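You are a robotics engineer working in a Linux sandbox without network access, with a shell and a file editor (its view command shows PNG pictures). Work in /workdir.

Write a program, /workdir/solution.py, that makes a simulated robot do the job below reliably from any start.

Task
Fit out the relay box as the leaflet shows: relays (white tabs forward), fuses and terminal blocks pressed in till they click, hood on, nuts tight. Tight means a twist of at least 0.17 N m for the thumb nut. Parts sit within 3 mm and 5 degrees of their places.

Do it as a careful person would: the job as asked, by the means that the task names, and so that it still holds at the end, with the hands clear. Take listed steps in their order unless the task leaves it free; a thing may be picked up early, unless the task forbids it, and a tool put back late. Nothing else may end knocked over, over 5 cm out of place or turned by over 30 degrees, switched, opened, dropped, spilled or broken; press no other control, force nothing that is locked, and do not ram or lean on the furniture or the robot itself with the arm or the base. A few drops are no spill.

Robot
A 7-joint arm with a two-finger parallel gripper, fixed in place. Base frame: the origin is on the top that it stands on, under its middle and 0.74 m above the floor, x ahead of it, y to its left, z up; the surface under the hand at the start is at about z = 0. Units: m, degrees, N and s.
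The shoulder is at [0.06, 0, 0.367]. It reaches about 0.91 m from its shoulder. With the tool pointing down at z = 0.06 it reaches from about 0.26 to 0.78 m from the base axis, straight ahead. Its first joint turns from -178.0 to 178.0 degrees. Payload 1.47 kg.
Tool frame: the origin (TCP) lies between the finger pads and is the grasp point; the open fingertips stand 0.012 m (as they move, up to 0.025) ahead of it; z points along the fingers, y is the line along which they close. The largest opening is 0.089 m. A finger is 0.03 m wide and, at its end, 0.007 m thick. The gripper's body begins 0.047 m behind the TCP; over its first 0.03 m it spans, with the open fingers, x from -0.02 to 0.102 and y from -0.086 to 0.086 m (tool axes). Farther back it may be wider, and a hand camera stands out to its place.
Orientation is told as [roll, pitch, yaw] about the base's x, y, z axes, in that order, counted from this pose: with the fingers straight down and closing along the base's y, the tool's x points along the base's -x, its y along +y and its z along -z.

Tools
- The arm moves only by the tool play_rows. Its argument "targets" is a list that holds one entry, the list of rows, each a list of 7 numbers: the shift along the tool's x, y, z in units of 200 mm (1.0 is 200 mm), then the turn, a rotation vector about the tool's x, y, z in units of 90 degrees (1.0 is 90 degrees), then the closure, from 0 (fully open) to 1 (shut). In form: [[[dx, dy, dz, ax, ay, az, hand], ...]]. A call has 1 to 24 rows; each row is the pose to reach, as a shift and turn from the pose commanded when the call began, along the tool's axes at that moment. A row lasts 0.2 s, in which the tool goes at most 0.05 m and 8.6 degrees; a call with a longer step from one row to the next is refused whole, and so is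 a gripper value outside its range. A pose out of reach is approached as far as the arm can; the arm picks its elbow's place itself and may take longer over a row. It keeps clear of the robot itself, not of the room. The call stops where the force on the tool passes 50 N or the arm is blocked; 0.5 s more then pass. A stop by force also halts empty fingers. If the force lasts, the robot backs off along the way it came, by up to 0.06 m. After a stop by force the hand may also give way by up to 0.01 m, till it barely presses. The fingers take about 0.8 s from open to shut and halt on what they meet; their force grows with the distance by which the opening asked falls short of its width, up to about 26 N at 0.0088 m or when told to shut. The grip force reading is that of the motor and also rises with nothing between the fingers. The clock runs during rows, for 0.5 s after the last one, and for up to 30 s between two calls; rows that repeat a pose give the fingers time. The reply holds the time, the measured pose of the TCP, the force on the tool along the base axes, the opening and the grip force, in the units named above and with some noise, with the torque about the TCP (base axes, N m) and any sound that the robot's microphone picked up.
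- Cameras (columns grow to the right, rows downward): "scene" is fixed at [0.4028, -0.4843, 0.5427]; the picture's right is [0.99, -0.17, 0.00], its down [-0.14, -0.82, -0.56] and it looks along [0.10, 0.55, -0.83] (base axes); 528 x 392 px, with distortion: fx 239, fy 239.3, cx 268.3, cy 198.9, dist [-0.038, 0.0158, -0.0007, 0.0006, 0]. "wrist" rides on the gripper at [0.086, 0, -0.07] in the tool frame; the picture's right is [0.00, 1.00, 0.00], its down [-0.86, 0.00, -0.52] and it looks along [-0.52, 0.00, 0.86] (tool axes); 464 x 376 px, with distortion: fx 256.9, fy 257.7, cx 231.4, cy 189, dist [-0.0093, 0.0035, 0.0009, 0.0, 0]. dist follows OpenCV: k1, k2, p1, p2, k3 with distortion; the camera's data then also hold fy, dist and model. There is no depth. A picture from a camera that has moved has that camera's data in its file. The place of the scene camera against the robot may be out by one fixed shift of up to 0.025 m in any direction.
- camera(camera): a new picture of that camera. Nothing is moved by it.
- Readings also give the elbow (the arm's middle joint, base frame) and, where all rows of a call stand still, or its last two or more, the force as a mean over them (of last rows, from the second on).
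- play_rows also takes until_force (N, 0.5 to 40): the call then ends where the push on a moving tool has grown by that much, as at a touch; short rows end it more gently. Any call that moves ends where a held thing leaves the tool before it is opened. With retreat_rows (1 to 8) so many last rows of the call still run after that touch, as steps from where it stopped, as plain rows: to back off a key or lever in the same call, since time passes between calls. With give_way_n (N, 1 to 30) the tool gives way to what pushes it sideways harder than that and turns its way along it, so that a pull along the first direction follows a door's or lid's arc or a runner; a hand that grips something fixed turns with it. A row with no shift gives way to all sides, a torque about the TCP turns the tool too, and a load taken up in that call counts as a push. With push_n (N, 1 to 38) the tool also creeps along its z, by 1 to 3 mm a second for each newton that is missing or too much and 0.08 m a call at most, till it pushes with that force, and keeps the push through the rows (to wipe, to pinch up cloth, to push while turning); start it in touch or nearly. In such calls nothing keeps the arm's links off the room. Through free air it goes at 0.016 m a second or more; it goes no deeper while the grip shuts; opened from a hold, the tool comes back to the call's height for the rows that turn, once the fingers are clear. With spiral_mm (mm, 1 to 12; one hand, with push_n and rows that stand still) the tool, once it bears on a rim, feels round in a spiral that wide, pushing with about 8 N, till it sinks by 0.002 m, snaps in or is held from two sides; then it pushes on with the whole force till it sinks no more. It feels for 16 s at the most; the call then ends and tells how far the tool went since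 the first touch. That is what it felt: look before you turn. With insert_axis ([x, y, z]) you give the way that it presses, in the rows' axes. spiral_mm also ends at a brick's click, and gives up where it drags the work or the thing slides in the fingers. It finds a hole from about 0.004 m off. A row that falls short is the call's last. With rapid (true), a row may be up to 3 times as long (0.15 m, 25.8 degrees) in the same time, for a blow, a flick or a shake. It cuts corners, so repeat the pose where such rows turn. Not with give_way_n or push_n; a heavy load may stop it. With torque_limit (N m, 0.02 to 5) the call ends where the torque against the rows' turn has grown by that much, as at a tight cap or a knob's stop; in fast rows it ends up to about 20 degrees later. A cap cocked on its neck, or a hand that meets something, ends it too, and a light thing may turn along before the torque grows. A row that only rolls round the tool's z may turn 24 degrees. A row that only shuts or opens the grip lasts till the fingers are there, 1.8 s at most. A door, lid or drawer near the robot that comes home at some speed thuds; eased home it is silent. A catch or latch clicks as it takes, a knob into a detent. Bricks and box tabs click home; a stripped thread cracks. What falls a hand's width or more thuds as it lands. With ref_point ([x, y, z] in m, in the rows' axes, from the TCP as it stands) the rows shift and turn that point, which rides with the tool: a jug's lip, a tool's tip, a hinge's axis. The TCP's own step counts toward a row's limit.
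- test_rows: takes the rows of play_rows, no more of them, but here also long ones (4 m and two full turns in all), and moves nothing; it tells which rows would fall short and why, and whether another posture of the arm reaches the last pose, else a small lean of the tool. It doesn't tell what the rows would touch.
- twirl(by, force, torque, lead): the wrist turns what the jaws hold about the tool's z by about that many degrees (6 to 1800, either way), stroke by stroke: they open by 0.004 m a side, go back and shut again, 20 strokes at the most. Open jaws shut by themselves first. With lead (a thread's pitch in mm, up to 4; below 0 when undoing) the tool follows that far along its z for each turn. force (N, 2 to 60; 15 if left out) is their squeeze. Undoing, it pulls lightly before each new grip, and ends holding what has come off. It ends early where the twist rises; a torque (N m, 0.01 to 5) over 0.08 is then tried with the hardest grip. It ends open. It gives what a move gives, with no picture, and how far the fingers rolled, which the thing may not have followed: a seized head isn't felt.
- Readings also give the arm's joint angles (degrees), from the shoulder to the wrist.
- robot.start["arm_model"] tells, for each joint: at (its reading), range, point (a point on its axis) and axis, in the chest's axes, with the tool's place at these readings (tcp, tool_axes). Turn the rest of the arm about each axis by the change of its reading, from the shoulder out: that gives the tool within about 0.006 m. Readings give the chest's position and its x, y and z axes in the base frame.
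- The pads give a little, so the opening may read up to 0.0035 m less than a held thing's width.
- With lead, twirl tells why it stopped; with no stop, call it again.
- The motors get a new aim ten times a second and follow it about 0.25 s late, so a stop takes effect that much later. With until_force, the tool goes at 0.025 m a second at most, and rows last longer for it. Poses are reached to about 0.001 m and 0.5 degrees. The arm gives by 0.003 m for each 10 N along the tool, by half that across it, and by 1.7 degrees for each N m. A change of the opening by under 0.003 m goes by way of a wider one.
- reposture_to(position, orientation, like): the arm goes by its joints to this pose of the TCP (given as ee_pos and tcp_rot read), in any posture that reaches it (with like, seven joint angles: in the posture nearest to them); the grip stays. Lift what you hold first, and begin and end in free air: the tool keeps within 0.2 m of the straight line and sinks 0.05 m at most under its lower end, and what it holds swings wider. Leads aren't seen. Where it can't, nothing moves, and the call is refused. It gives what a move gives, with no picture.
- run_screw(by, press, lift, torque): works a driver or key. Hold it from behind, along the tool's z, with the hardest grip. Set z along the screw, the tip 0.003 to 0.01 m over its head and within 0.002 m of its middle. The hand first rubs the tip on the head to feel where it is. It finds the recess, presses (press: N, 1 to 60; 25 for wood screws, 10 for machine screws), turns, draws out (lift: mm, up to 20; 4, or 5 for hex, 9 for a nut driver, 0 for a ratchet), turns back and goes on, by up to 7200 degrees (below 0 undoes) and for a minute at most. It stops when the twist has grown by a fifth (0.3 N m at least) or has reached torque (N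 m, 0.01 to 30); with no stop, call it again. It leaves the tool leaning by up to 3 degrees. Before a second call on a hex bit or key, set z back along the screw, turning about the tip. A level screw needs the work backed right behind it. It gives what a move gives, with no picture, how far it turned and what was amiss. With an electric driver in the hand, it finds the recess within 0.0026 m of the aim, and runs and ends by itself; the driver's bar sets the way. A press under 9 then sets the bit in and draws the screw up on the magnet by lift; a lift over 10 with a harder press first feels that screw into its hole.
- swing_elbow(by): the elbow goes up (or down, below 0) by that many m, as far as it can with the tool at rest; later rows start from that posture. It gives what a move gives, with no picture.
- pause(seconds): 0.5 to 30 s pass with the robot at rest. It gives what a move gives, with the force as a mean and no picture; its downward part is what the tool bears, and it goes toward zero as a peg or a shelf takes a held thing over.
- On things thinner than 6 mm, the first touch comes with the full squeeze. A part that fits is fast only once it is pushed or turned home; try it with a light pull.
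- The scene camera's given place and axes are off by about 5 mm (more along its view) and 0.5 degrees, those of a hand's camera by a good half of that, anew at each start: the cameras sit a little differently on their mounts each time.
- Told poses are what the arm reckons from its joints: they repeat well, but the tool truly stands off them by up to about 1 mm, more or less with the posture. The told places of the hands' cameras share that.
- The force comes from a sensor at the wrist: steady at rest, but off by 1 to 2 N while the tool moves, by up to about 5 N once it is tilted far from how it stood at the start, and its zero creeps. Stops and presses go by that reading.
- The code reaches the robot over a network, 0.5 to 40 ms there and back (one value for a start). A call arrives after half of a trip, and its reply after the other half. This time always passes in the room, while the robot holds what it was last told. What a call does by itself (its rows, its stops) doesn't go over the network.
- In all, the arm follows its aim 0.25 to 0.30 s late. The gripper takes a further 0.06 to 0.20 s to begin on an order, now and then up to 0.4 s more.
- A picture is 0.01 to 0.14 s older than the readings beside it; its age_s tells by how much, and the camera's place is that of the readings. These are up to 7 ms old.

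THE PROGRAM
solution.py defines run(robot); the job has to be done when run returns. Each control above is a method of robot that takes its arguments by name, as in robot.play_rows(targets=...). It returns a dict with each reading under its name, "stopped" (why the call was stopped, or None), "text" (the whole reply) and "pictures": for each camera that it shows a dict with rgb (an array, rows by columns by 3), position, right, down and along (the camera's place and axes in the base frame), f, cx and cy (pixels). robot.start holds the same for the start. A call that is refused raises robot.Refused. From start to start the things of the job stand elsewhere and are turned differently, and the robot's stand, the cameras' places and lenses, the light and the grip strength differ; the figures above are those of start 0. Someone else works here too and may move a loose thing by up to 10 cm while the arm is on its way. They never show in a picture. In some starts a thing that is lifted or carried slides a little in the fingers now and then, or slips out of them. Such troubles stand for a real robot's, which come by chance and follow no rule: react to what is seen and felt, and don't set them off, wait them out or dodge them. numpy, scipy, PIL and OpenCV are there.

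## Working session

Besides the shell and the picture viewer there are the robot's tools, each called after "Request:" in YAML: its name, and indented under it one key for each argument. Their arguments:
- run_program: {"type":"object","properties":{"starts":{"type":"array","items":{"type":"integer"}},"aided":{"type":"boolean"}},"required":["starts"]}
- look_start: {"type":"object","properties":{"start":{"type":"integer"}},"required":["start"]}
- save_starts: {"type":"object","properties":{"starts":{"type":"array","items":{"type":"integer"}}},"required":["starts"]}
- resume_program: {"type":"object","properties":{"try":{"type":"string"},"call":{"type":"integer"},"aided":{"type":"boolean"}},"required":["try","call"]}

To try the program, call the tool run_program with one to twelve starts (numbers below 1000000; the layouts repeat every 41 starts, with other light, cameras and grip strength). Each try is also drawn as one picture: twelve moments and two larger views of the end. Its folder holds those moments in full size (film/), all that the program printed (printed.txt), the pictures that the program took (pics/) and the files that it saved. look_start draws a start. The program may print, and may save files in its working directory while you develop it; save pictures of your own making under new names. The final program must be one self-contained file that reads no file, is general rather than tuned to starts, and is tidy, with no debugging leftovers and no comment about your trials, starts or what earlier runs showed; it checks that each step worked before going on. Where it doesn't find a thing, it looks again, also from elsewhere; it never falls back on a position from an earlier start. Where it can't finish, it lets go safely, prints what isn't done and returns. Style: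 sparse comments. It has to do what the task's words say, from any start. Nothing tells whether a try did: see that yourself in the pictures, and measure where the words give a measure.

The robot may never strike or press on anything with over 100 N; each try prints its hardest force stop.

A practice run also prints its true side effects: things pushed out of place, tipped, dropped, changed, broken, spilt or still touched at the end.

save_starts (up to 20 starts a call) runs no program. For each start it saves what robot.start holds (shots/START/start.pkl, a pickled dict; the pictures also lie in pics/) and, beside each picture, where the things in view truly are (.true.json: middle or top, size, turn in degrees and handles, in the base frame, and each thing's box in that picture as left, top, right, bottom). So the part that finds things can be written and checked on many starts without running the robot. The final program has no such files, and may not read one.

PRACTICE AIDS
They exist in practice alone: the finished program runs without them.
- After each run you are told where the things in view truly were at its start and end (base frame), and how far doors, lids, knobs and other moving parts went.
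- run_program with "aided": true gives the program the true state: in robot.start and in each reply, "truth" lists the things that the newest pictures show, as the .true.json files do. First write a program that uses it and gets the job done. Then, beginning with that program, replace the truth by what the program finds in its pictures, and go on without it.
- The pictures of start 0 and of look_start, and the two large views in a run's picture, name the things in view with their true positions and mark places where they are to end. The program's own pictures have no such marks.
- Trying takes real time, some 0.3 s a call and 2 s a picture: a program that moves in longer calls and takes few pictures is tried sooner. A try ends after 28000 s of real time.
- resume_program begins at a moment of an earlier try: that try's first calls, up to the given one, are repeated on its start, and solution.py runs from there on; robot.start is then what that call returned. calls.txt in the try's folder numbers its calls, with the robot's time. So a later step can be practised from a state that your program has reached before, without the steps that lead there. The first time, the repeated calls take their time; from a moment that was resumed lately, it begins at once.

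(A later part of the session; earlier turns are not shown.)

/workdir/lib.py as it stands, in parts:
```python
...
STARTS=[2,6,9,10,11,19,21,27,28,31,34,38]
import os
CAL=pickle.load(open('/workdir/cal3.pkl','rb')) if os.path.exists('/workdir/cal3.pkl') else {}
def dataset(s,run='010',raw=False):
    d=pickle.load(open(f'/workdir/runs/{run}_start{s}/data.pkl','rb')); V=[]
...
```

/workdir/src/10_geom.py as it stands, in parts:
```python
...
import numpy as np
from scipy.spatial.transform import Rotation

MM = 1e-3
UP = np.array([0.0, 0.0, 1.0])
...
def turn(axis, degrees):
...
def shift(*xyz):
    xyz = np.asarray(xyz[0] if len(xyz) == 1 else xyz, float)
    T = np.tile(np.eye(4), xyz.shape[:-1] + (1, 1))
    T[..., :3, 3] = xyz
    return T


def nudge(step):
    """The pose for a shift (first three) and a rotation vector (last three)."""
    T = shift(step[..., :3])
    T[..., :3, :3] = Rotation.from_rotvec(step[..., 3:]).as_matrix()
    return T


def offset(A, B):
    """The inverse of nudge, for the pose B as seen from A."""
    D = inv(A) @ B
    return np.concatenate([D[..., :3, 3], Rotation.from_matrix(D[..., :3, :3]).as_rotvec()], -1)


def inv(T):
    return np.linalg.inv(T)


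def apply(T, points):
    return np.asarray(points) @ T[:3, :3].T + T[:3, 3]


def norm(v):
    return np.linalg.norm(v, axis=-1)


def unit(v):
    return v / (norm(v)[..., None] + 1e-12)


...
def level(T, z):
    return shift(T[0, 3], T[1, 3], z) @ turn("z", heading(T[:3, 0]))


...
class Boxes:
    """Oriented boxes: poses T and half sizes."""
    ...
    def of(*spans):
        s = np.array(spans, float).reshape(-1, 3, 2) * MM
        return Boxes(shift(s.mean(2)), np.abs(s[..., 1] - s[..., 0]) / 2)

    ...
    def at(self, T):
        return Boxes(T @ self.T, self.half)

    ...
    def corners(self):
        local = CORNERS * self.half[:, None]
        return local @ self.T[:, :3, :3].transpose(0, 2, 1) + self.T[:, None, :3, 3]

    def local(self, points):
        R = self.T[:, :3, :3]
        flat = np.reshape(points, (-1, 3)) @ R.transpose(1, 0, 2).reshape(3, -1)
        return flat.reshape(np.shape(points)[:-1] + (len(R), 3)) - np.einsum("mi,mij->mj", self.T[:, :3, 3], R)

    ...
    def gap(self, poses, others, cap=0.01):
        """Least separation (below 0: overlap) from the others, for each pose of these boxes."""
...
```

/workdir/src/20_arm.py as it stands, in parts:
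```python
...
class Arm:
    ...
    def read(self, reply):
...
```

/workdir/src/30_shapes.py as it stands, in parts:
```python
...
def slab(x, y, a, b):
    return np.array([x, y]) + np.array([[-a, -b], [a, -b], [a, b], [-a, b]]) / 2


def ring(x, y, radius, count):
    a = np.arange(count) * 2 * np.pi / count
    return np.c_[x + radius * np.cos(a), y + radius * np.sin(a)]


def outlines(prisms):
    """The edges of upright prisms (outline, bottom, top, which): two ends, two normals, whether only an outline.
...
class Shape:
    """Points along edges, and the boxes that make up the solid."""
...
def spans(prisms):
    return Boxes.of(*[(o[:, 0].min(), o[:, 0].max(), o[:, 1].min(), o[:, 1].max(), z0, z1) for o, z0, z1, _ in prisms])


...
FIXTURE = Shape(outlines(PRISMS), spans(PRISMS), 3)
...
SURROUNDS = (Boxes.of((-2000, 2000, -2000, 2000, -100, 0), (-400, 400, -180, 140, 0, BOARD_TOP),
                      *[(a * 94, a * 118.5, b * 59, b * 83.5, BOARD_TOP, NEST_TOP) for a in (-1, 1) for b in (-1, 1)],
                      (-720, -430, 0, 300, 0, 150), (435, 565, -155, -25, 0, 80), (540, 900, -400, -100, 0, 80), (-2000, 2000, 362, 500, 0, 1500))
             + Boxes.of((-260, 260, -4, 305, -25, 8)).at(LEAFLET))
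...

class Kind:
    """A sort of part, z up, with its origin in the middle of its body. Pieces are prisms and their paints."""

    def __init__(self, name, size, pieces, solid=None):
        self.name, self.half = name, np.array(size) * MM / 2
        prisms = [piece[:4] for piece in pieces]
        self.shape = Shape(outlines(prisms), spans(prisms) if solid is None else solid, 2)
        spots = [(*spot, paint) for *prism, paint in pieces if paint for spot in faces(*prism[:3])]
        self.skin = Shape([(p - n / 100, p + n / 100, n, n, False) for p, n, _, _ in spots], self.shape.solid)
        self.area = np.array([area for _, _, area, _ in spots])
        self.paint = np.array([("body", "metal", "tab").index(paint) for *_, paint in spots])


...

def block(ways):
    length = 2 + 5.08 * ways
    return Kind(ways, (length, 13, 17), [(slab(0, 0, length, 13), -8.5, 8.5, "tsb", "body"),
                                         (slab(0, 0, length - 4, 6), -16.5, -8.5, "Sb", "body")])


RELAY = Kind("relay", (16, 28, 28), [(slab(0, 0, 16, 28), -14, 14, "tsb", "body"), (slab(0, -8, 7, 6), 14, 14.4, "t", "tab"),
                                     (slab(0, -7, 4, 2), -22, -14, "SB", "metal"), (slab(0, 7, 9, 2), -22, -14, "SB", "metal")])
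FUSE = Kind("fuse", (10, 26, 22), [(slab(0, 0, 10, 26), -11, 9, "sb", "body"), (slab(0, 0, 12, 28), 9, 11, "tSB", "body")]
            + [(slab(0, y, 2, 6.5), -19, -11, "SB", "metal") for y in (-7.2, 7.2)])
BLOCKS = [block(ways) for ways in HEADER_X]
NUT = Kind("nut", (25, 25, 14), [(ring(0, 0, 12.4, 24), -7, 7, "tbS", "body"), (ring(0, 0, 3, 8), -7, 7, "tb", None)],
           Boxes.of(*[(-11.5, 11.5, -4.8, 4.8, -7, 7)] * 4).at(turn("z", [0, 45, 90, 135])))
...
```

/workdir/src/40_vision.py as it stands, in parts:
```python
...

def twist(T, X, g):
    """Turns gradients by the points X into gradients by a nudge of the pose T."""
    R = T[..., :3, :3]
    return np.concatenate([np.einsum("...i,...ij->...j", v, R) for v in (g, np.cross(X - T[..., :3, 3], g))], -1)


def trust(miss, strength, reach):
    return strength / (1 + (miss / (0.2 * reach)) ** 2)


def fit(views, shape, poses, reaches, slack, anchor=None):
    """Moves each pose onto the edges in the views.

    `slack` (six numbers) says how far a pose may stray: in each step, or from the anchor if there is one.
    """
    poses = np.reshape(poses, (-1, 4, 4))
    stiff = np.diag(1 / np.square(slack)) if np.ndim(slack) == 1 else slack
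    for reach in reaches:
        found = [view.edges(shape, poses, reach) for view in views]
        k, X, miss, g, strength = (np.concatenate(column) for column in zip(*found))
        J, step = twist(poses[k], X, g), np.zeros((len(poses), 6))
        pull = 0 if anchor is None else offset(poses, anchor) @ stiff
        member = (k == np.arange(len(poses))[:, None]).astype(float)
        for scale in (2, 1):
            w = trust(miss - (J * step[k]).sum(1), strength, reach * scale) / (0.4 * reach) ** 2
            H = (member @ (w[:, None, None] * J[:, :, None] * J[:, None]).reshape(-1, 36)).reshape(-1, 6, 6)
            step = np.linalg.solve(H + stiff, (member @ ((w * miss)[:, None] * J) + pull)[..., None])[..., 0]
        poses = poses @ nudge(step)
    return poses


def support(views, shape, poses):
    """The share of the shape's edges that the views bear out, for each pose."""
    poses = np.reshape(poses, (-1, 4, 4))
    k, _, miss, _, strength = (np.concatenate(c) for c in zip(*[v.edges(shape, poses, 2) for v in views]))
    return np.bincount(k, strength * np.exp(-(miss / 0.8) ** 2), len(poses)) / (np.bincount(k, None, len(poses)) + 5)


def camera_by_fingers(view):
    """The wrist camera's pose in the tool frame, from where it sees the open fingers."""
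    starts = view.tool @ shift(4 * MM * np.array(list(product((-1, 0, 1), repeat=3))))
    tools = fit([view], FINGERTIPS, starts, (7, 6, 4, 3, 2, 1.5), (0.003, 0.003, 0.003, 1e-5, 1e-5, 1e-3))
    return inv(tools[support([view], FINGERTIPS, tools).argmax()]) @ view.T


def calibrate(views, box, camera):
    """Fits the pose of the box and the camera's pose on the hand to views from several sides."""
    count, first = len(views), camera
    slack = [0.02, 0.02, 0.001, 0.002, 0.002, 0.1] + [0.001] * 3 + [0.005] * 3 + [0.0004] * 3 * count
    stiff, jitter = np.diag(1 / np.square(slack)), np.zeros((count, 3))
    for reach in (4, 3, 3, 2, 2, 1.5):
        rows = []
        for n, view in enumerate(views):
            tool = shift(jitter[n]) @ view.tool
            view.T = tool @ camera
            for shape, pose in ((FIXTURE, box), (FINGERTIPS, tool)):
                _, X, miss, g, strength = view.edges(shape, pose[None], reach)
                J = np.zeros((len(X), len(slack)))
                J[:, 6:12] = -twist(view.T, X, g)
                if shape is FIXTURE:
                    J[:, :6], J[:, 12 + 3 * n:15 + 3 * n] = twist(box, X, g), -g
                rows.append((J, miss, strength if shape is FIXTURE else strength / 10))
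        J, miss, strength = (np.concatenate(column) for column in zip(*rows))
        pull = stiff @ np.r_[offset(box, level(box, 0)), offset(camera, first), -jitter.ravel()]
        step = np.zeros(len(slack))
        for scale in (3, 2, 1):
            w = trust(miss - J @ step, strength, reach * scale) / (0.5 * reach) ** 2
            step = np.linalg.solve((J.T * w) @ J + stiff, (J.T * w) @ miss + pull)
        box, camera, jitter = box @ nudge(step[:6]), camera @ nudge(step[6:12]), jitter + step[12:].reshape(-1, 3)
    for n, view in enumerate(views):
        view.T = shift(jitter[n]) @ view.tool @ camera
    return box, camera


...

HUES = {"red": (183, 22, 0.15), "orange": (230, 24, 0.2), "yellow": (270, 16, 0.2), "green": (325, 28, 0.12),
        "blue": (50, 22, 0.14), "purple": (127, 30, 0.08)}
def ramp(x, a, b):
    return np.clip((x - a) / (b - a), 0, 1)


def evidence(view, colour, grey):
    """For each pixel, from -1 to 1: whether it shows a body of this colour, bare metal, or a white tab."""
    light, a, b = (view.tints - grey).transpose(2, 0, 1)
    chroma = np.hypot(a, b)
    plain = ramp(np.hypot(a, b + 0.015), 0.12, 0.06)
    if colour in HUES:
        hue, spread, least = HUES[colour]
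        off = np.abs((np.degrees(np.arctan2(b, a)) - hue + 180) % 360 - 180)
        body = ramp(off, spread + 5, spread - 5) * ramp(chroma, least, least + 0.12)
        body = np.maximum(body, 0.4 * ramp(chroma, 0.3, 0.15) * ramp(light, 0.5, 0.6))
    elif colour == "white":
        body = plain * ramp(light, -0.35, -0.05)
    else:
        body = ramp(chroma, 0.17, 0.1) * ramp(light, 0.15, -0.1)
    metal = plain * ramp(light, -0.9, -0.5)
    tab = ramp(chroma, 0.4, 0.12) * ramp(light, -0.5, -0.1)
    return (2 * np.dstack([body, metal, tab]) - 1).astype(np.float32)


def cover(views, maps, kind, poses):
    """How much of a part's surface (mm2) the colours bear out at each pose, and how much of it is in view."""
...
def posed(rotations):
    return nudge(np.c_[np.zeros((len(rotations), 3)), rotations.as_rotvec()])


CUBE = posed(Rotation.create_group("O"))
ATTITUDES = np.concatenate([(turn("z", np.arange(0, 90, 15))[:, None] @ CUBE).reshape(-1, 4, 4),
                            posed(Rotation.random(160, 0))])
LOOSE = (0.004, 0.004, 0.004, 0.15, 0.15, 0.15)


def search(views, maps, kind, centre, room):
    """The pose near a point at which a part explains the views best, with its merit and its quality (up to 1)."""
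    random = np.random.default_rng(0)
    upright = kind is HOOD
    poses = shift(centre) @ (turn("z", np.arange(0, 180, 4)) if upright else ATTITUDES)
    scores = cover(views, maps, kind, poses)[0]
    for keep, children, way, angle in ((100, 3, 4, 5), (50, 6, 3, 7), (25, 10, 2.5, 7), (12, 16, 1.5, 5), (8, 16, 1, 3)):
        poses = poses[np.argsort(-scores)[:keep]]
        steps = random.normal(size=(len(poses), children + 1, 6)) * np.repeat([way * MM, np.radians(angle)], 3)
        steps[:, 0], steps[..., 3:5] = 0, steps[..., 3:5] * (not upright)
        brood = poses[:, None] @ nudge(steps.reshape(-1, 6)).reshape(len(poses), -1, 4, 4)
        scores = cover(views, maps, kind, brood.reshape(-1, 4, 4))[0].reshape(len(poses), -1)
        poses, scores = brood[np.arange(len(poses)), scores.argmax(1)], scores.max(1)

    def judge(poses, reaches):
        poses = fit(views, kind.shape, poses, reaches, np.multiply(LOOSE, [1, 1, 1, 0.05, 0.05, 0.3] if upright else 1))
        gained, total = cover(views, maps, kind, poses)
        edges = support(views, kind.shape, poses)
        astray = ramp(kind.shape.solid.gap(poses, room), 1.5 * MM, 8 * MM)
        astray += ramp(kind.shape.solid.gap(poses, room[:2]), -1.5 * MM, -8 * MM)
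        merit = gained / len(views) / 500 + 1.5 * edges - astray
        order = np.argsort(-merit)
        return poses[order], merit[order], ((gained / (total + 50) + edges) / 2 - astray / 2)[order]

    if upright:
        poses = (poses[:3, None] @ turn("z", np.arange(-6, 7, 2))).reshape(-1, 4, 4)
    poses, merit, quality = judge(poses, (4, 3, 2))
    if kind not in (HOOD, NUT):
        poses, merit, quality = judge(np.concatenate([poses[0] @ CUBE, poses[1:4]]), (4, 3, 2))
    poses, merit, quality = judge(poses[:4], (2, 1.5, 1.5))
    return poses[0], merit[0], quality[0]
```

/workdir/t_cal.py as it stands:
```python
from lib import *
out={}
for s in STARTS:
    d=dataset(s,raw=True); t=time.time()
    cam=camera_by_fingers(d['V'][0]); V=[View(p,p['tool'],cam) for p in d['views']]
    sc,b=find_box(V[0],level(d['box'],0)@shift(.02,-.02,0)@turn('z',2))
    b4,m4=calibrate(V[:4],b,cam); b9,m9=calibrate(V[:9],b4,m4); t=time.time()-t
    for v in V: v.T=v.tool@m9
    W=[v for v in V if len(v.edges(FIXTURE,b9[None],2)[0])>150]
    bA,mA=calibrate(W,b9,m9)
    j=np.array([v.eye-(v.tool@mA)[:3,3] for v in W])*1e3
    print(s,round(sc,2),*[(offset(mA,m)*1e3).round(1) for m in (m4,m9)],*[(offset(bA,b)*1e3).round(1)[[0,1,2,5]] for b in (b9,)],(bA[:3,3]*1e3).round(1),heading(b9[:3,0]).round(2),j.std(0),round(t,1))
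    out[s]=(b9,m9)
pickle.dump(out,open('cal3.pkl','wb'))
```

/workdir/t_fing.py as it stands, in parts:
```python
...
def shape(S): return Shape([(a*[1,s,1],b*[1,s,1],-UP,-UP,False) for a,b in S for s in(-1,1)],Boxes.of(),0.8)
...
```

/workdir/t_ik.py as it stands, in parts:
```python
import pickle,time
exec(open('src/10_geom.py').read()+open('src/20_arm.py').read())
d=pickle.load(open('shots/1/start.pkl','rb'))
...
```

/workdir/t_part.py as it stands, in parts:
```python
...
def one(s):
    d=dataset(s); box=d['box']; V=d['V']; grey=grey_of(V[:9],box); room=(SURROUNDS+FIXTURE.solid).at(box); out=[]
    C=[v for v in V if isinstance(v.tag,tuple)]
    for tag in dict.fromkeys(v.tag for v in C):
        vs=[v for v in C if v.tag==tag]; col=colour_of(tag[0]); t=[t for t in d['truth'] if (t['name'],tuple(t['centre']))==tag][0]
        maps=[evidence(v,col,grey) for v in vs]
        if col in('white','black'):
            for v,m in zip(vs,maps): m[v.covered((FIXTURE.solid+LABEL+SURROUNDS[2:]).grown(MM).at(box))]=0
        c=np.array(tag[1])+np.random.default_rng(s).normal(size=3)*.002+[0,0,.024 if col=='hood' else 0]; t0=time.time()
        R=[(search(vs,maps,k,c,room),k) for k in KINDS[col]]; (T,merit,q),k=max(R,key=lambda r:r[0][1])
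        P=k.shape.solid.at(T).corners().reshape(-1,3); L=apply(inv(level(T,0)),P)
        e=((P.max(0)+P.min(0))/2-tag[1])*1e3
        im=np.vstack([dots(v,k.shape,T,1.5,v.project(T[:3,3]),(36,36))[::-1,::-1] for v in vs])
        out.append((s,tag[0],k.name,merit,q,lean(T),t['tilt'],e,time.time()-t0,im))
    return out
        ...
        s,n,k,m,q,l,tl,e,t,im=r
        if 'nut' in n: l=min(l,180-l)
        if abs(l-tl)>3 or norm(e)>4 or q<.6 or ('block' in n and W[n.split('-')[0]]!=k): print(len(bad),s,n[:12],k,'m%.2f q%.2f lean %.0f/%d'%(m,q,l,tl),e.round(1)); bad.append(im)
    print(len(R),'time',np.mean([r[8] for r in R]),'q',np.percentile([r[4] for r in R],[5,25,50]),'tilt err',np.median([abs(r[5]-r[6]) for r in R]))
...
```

View /workdir/v/m.png

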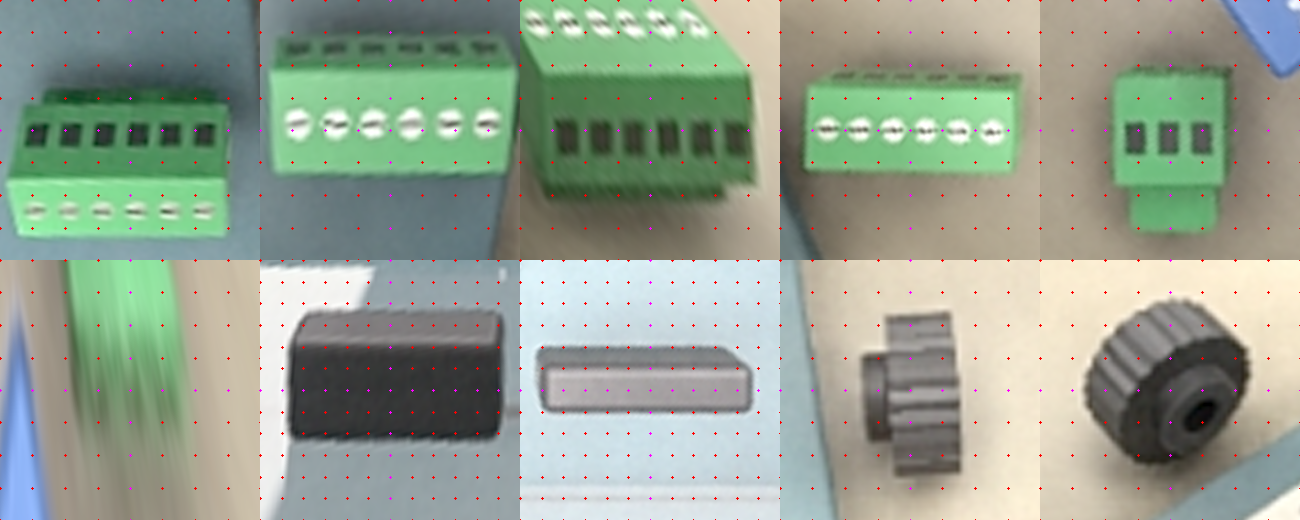

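```bash
cd /workdir && python - <<'E'
s=open('src/10_geom.py').read()
s=s.replace("from scipy.spatial.transform import Rotation","from scipy.spatial import ConvexHull\nfrom scipy.spatial.transform import Rotation")
s=s.replace('''def inv(T):''','''def moved(T, step):
    """Shifts a pose and turns it about its origin, both along the outer axes."""
    out = nudge(step) @ T
    out[..., :3, 3] = T[..., :3, 3] + step[..., :3]
    return out


def motion(A, B):
    """The step that takes A to B by `moved`."""
    rotation = Rotation.from_matrix(B[..., :3, :3] @ A[..., :3, :3].swapaxes(-1, -2))
    return np.concatenate([(B - A)[..., :3, 3], rotation.as_rotvec()], -1)


def inv(T):''')
open('src/10_geom.py','w').write(s)

s=open('src/30_shapes.py').read()
s=s.replace('''        prisms = [piece[:4] for piece in pieces]
        self.shape = Shape(outlines(prisms), spans(prisms) if solid is None else solid, 2)
''','''        prisms = [piece[:4] for piece in pieces if piece[4] in ("body", "metal", "clear")]
        self.shape = Shape(outlines(piece[:4] for piece in pieces), spans(prisms) if solid is None else solid, 2)
        self.corners = np.array([(*p, z) for outline, *heights, _ in prisms for p in outline for z in heights]) * MM
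        self.rests = ConvexHull(self.corners).equations
''').replace("for *prism, paint in pieces if paint for spot","for *prism, paint in pieces if paint in PAINTS for spot").replace('("body", "metal", "tab").index','PAINTS.index').replace("class Kind:",'PAINTS = ("body", "metal", "tab")\n\n\nclass Kind:')
a=s.index('def block(ways)'); b=s.index('RELAY = Kind')
s=s[:a]+'''def block(ways):
    length, screws = 2 + 5.08 * ways, 5.08 * (np.arange(ways) - (ways - 1) / 2)
    return Kind(ways, (length, 13, 17),
                [(slab(0, 0, length, 13), -8.5, 8.5, "tsb", "body"), (slab(0, 0, length - 4, 6), -16.5, -8.5, "Sb", "body")]
                + [(slab(x, 0, 3, 13.1), -3.7, 1.3, "tsb", None) for x in screws]
                + [(ring(x, 0, 2.6, 4), 8.5, 8.6, "t", None) for x in screws])


'''+s[b:]
a=s.index('NUT = Kind'); b=s.index('KINDS = ')
s=s[:a]+'''NUT = Kind("nut", (24.4, 24.4, 10), [(ring(0, 0, 12.2, 32), -5, 5, "tbS", "body"), (ring(0, 0, 7, 16), -9, -5, "bS", "body"),
                                     (ring(0, 0, 2.8, 8), -9, 5, "tb", None)],
           Boxes.of(*[(-11.3, 11.3, -4.7, 4.7, -5, 5)] * 4, *[(-5.3, 5.3, -5.3, 5.3, -9, 0)] * 2).at(turn("z", np.arange(6) * 45)))
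HOOD = Kind("hood", (48, 11, 22), [(slab(0, 0, 48, 11), -11, 11, "tsb", "body"), (slab(0, 0, 208, 102), -60, -11, "tS", "clear")])
'''+s[b:]
open('src/30_shapes.py','w').write(s)

s=open('src/40_vision.py').read()
a=s.index('def twist'); b=s.index('def trust')
s=s[:a]+'''def twist(T, X, g):
    """Turns gradients by the points X into gradients by a step of their pose T."""
    return np.concatenate([g, np.cross(X - T[..., :3, 3], g)], -1)


'''+s[b:]
s=s.replace("stiff = np.diag(1 / np.square(slack)) if np.ndim(slack) == 1 else slack","stiff = np.diag(1 / np.square(slack))")
s=s.replace("offset(poses, anchor) @ stiff","motion(poses, anchor) @ stiff").replace("poses = poses @ nudge(step)\n    return poses","poses = moved(poses, step)\n    return poses")
s=s.replace("J[:, 6:12] = -twist(view.T, X, g)","J[:, 6:12] = -(twist(view.T, X, g).reshape(-1, 3) @ view.T[:3, :3]).reshape(-1, 6)")
s=s.replace("np.r_[offset(box, level(box, 0))","np.r_[motion(box, level(box, 0))").replace("box @ nudge(step[:6]), camera","moved(box, step[:6]), camera")
s=s.replace("(0.003, 0.003, 0.003, 1e-5, 1e-5, 1e-3)","(0.003, 0.003, 0.003, 1e-5, 1e-5, 1e-5)")
s=s.replace('''        body = np.maximum(body, 0.4 * ramp(chroma, 0.3, 0.15) * ramp(light, 0.5, 0.6))
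''','''        body = cv2.erode(cv2.morphologyEx(body, cv2.MORPH_CLOSE, np.ones((5, 5))), np.ones((3, 3)))
        body = np.maximum(body, 0.4 * ramp(chroma, 0.3, 0.15) * ramp(light, 0.5, 0.6))
''').replace("body = ramp(chroma, 0.17, 0.1) * ramp(light, 0.15, -0.1)","body = ramp(chroma, 0.11, 0.06) * ramp(light, 0.15, -0.1)")
s=s.replace("(view.tints - grey).transpose","(view.tints - np.float32(grey)).transpose")
a=s.index('LOOSE = ');
s=s[:a]+'''LOOSE = (0.004, 0.004, 0.004, 0.15, 0.15, 0.15)
RESTING = (0.01, 0.01, 0.0007, 0.004, 0.004, 0.3)


def settled(kind, poses, room):
    """The poses tipped onto the nearest side that the part can rest on, and set down."""
    normals = np.einsum("kij,fj->kfi", poses[:, :3, :3], kind.rests[:, :3])
    side = normals[..., 2].argmin(1)
    down = normals[np.arange(len(poses)), side]
    poses = moved(poses, np.c_[0 * down, unit(np.cross(down, -UP)) * np.arccos(np.minimum(-down[:, 2:], 1))])
    floors = np.where((np.abs(room.local(poses[:, :3, 3])) < room.half)[..., :2].all(-1), room.T[:, 2, 3] + room.half[:, 2], 0)
    poses[:, 2, 3] = floors.max(1) - kind.rests[side, 3]
    return poses


def search(views, maps, kind, centre, floors, others):
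    """The pose near a point at which a part explains the views best, with its merit and its quality (up to 1)."""
    random = np.random.default_rng(0)
    poses = shift(centre) @ (turn("z", np.arange(0, 180, 4)) if kind is HOOD else ATTITUDES)
    scores = cover(views, maps, kind, poses)[0]
    for keep, children, way, angle in ((100, 3, 4, 5), (50, 6, 3, 7), (25, 10, 2.5, 7), (12, 16, 1.5, 5), (8, 16, 1, 3)):
        poses = np.repeat(poses[np.argsort(-scores)[:keep]], children + 1, 0)
        steps = random.normal(size=(len(poses), 6)) * np.repeat([way * MM, np.radians(angle)], 3)
        steps[::children + 1], steps[:, 3:5] = 0, steps[:, 3:5] * (kind is not HOOD)
        poses = moved(poses, steps)
        scores = cover(views, maps, kind, poses)[0].reshape(-1, children + 1)
        poses, scores = poses[np.arange(len(scores)) * (children + 1) + scores.argmax(1)], scores.max(1)

    def judge(poses, reaches):
        rest = settled(kind, poses, floors)
        poses = np.concatenate([fit(views, kind.shape, poses, reaches, LOOSE), fit(views, kind.shape, rest, reaches, RESTING, rest)])
        gained, total = cover(views, maps, kind, poses)
        edges = support(views, kind.shape, poses)
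        doubt = (ramp(kind.shape.solid.gap(poses, floors + others), 1.5 * MM, 8 * MM)
                 + ramp(kind.shape.solid.gap(poses, floors), -1.5 * MM, -8 * MM))
        merit = gained / len(views) / 500 + 2 * edges - doubt + 0.15 * (np.arange(len(poses)) >= len(rest))
        order = np.argsort(-merit)
        return poses[order], merit[order], ((gained / (total + 50) + edges - doubt) / 2)[order]

    if kind is HOOD:
        poses = (poses[:3, None] @ turn("z", np.arange(-6, 7, 2))).reshape(-1, 4, 4)
    poses, merit, quality = judge(poses, (4, 3, 2))
    if kind is not HOOD:
        poses, merit, quality = judge(np.concatenate([poses[0] @ CUBE, poses[1:4]]), (4, 3, 2))
    steps = random.normal(size=(12, 6)) * np.repeat([0.7 * MM, 0.08], 3)
    poses, merit, quality = judge(np.concatenate([poses[:4], moved(poses[[0] * 8 + [1] * 4], steps)]), (3, 2, 1.5, 1.5))
    return poses[0], merit[0], quality[0]


'''
open('src/40_vision.py','w').write(s)
s=open('t_part.py').read()
s=s.replace("search(vs,maps,k,c,room)","search(vs,maps,k,c,(SURROUNDS[:2]+FIXTURE.solid[:1]).at(box),room)").replace("        if 'nut' in n: l=min(l,180-l)\n","").replace("q<.6","q<.5").replace("P=k.shape.solid.at(T).corners().reshape(-1,3)","P=apply(T,k.corners)")
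open('t_part.py','w').write(s)
E
export OMP_NUM_THREADS=1 OPENBLAS_NUM_THREADS=1; python t_cal.py | cut -c1-150 | head -3; time python t_part.py
```

```text
2 0.87 [-0.2 -0.1 -0.  -0.4  0.8 -1. ] [-0.  -0.  -0.  -0.   0.1  0.2] [ 0.1 -0.1 -0.1  0.2] [466.7  14.3   0.3] -44.96 [0.19 0.24 0.17] 1.0
6 0.77 [ 0.2  0.  -0.1  1.4 -1.1  1.9] [ 0.1  0.1 -0.1  0.7 -0.4  0.3] [ 0.3  0.1 -0.1 -0.2] [ 380.1 -339.    -0.4] -179.92 [0.41 0.26 0.22] 0.8
9 0.86 [ 0.1 -0.  -0.  -0.  -0.6  0.6] [-0.  -0.   0.  -0.6 -0.1 -0.3] [-0.2 -0.1 -0.1  0.5] [319.8 340.1   0. ] 0.06 [0.22 0.23 0.21] 0.8
0 6 clear hood hood m1.80 q0.36 lean 2/0 [ 0.   0.  -3.2]
1 6 yellow fuse fuse m2.67 q0.73 lean 90/87 [ 1.1 -0.5 -0.6]
2 6 purple fuse fuse m1.86 q0.52 lean 63/87 [-2.5 -0.1  3.1]
3 6 white fuse fuse m1.88 q0.52 lean 90/87 [-1.4  2.6  0.2]
4 9 four-way ter 5 m1.98 q0.57 lean 0/0 [-2.7 -0.2 -0.4]
5 10 clear hood hood m2.05 q0.47 lean 0/0 [-0.5 -0.6 -2.5]
6 10 six-way term 6 m1.86 q0.56 lean 180/90 [-3.   2.   5.9]
7 11 clear hood hood m2.03 q0.48 lean 0/0 [-0.9  0.1 -2.5]
8 11 blue relay relay m2.26 q0.64 lean 53/56 [1.5 1.1 3.8]
9 19 clear hood hood m1.87 q0.47 lean 0/0 [ 0.6 -0.5 -2.8]
10 19 yellow fuse fuse m1.52 q0.37 lean 87/87 [1.1 0.9 1.6]
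11 21 clear hood hood m1.95 q0.48 lean 0/0 [ 0.2  0.4 -2.8]
12 21 red fuse fuse m1.50 q0.35 lean 63/98 [-0.8 -1.4 -1.2]
13 27 five-way ter 3 m2.09 q0.72 lean 90/90 [-0.2 -4.9 -0.6]
14 27 red fuse fuse m2.40 q0.65 lean 90/87 [-0.2  1.5  0.3]
15 31 clear hood hood m2.17 q0.48 lean 0/0 [-0.8 -0.8 -2.8]
16 38 purple fuse fuse m2.01 q0.62 lean 71/87 [-2.9 -1.4  2.9]
17 38 four-way ter 3 m1.86 q0.73 lean 177/0 [1.2 1.8 0.8]
180 time 0.9464555740356445 q [0.52 0.66 0.72] tilt err 0.09846966979244143
real	1m29.303s
user	2m51.555s
sys	0m3.253s
```

View /workdir/v/m.png

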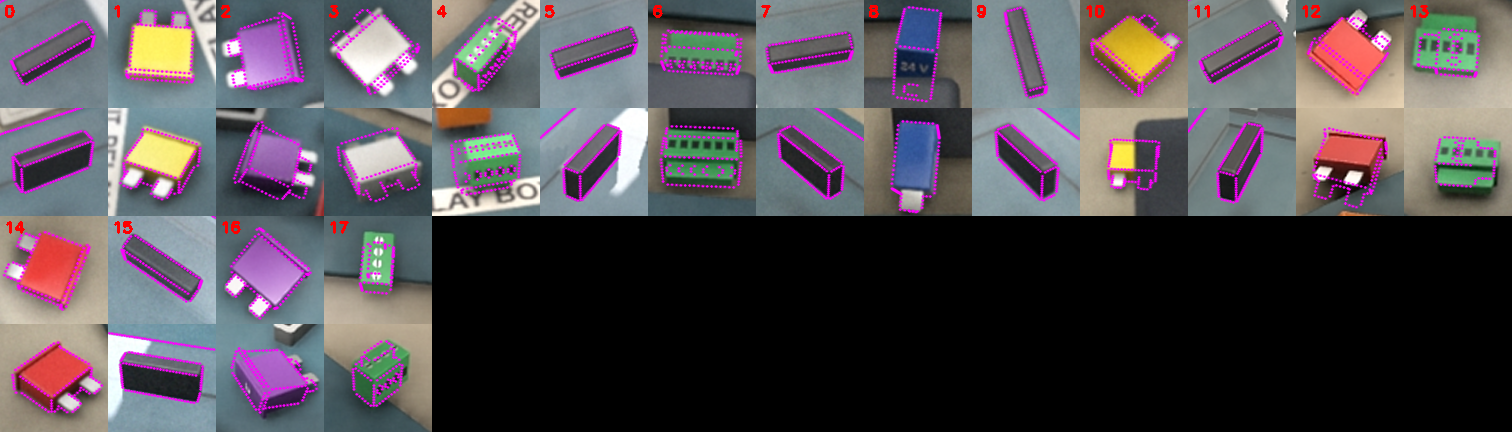

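```bash
cd /workdir && python - <<'E'
s=open('src/40_vision.py').read()
a=s.index('def search(')
s=s[:a]+'''def search(views, maps, kind, centre, floors, others):
    """The pose near a point at which a part explains the views best, with its merit and its quality (up to 1)."""
    random = np.random.default_rng(0)

    def shaken(poses, count, way, angle):
        steps = random.normal(size=(len(poses) * count, 6)) * np.repeat([way * MM, np.radians(angle)], 3)
        steps[::count] = 0
        return moved(np.repeat(poses, count, 0), steps)

    def climb(poses, place):
        scores = cover(views, maps, kind, poses)[0]
        for keep, count, way, angle in ((100, 4, 4, 5), (60, 6, 3, 7), (36, 8, 2, 6), (20, 10, 1.2, 4)):
            poses = place(shaken(poses[np.argsort(-scores)[:keep]], count, way, angle))
            scores = cover(views, maps, kind, poses)[0].reshape(-1, count)
            poses, scores = poses[np.arange(len(scores)) * count + scores.argmax(1)], scores.max(1)
        return poses

    def rest(poses):
        return settled(kind, poses, floors)

    def judge(loose, resting, reaches):
        poses = np.concatenate([fit(views, kind.shape, loose, reaches, LOOSE),
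                                fit(views, kind.shape, resting, reaches, RESTING, resting)])
        gained, total = cover(views, maps, kind, poses)
        edges = support(views, kind.shape, poses)
        doubt = (ramp(kind.shape.solid.gap(poses, floors + others), 1.5 * MM, 8 * MM)
                 + ramp(kind.shape.solid.gap(poses, floors), -1.5 * MM, -8 * MM))
        merit = gained / len(views) / 400 + 2 * edges - doubt + 0.15 * (np.arange(len(poses)) >= len(loose))
        order = np.argsort(-merit)
        return poses[order], merit[order], ((gained / (total + 50) + edges - doubt) / 2)[order]

    resting = climb(rest(shift(centre) @ (turn("z", np.arange(0, 180, 4)) if kind is HOOD else SQUARE)), rest)
    loose = resting[:1] if kind is HOOD else climb(shift(centre) @ ASKEW, lambda poses: poses)
    poses, merit, quality = judge(loose, resting, (4, 3, 2))
    if kind is not HOOD:
        flipped = np.concatenate([poses[0] @ CUBE, poses[1:5]])
        poses, merit, quality = judge(flipped, rest(flipped), (4, 3, 2))
    poses = np.concatenate([shaken(poses[:1], 8, 0.8, 4), shaken(poses[1:4], 2, 0.8, 4)])
    poses, merit, quality = judge(poses, rest(poses), (3, 2, 1.5, 1.5))
    return poses[0], merit[0], quality[0]


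'''
a=s.index('ATTITUDES = '); b=s.index('LOOSE = ')
s=s[:a]+'''SQUARE = (turn("z", np.arange(0, 90, 15))[:, None] @ CUBE).reshape(-1, 4, 4)
ASKEW = posed(Rotation.random(400, 0))
'''+s[b:]
s=s.replace('''        body = cv2.erode(cv2.morphologyEx(body, cv2.MORPH_CLOSE, np.ones((5, 5))), np.ones((3, 3)))
''','''        body = cv2.morphologyEx(body, cv2.MORPH_CLOSE, np.ones((5, 5)))
        body = ERO * cv2.erode(body, np.ones((3, 3))) + (1 - ERO) * body
''').replace("HUES = {","import os\nERO = float(os.environ.get('ERO', 0.5))\nHUES = {")
open('src/40_vision.py','w').write(s)
s=open('t_part.py').read()
s=s.replace("abs(l-tl)>3 or norm(e)>4 or q<.5","abs(l-tl)>4 or norm(e)>4 or q<.4")
open('t_part.py','w').write(s)
E
export OMP_NUM_THREADS=1 OPENBLAS_NUM_THREADS=1; for e in 0 1 0.5; do echo ERO $e; ERO=$e python t_part.py; done
```

```text
ERO 0
0 11 blue relay relay m2.41 q0.63 lean 53/56 [2.5 1.  3. ]
1 38 four-way ter 3 m2.11 q0.76 lean 177/0 [1.2 1.8 0.8]
180 time 1.4721473415692647 q [0.54 0.71 0.76] tilt err 0.09945470653076083
ERO 1
0 11 blue relay relay m2.46 q0.64 lean 53/56 [1.5 1.1 3.7]
1 19 yellow fuse fuse m1.59 q0.37 lean 87/87 [1.1 0.9 1.5]
2 27 purple fuse fuse m2.61 q0.68 lean 83/78 [-2.   1.1  0.1]
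3 38 four-way ter 3 m2.04 q0.74 lean 176/0 [1.1 1.9 0.1]
180 time 1.4592714362674288 q [0.52 0.68 0.72] tilt err 0.09762384938642235
ERO 0.5
0 11 blue relay relay m2.48 q0.65 lean 53/56 [1.5 1.1 3.8]
1 38 four-way ter 3 m2.07 q0.75 lean 177/0 [1.2 1.8 0.8]
180 time 1.4880151642693413 q [0.54 0.69 0.74] tilt err 0.10114417682977539
```

View /workdir/v/m.png

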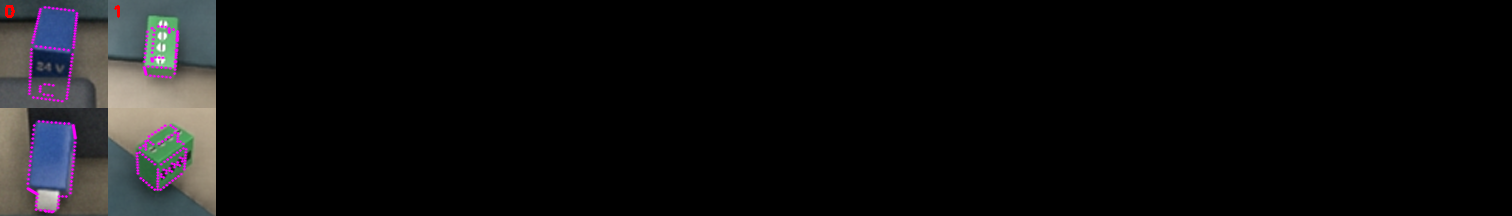

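```bash
cd /workdir && ls -la . src dev && cat build.sh
```

```text
.:
total 12948
drwxr-xr-x 10 agent agent     4096 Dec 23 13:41 .
drwxr-xr-x 22 root  root      4096 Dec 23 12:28 ..
drwxr-xr-x  2 agent agent     4096 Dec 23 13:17 __pycache__
-rw-r--r--  1 agent agent     2037 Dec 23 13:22 a.txt
-rw-r--r--  1 agent agent     2040 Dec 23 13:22 b.txt
-rw-r--r--  1 agent agent     1885 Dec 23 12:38 base0.py
-rw-r--r--  1 agent agent     1002 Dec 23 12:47 box0.pkl
-rwxr-xr-x  1 agent agent      209 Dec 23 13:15 build.sh
-rw-r--r--  1 agent agent     4384 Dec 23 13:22 cal.pkl
-rw-r--r--  1 agent agent     4384 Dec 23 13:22 cal1.0.pkl
-rw-r--r--  1 agent agent     4384 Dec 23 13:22 cal2.2.pkl
-rw-r--r--  1 agent agent     4010 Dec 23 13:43 cal3.pkl
-rw-r--r--  1 agent agent   441525 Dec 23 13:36 col.pkl
-rw-r--r--  1 agent agent      440 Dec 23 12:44 crop.py
drwxr-xr-x  2 agent agent     4096 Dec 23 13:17 dev
-rw-r--r--  1 agent agent     1383 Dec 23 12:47 fitbox.py
-rw-r--r--  1 agent agent     2863 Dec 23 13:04 fitparts.py
-rw-r--r--  1 agent agent     1389 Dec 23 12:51 layouts.py
-rw-r--r--  1 agent agent     1557 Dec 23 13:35 lib.py
-rw-r--r--  1 agent agent      744 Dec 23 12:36 mont.py
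-rw-r--r--  1 agent agent 12598410 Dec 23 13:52 parts.pkl
drwxr-xr-x  2 agent agent     4096 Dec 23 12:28 pics
drwxr-xr-x 24 agent agent     4096 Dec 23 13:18 runs
drwxr-xr-x 45 agent agent     4096 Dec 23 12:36 shots
-rw-r--r--  1 agent agent    39303 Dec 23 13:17 solution.py
drwxr-xr-x  2 agent agent     4096 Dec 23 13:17 src
drwxr-xr-x  3 agent agent     4096 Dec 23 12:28 start0
-rw-r--r--  1 agent agent      668 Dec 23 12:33 survey.py
-rw-r--r--  1 agent agent      963 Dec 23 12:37 survey2.py
-rw-r--r--  1 agent agent      449 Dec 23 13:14 t_board.py
-rw-r--r--  1 agent agent      758 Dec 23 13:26 t_cal.py
-rw-r--r--  1 agent agent     1006 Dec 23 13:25 t_cal2.py
-rw-r--r--  1 agent agent     2291 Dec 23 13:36 t_col.py
-rw-r--r--  1 agent agent      612 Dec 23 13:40 t_ev.py
-rw-r--r--  1 agent agent     1523 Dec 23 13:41 t_face.py
-rw-r--r--  1 agent agent     1473 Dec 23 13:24 t_fing.py
-rw-r--r--  1 agent agent     2803 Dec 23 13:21 t_geo.py
-rw-r--r--  1 agent agent      965 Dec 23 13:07 t_ik.py
-rw-r--r--  1 agent agent     2083 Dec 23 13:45 t_part.py
drwxr-xr-x  2 agent agent     4096 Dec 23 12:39 v
-rw-r--r--  1 agent agent     7938 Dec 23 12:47 vis0.py

dev:
total 12
drwxr-xr-x  2 agent agent 4096 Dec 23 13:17 .
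drwxr-xr-x 10 agent agent 4096 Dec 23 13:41 ..
-rw-r--r--  1 agent agent 2514 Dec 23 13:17 collect.py

src:
total 64
drwxr-xr-x  2 agent agent  4096 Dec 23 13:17 .
drwxr-xr-x 10 agent agent  4096 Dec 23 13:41 ..
-rw-r--r--  1 agent agent  5900 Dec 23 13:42 10_geom.py
-rw-r--r--  1 agent agent 12708 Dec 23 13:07 20_arm.py
-rw-r--r--  1 agent agent  7951 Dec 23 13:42 30_shapes.py
-rw-r--r--  1 agent agent 17302 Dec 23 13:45 40_vision.py
-rw-r--r--  1 agent agent  3836 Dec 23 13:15 50_bench.py
#!/bin/bash
# build.sh [dev file ...] : concatenates the sources (and dev add-ons) into solution.py
cd /workdir && cat src/[0-9]*.py "$@" > solution.py && python -m py_compile solution.py && wc -l solution.py
```

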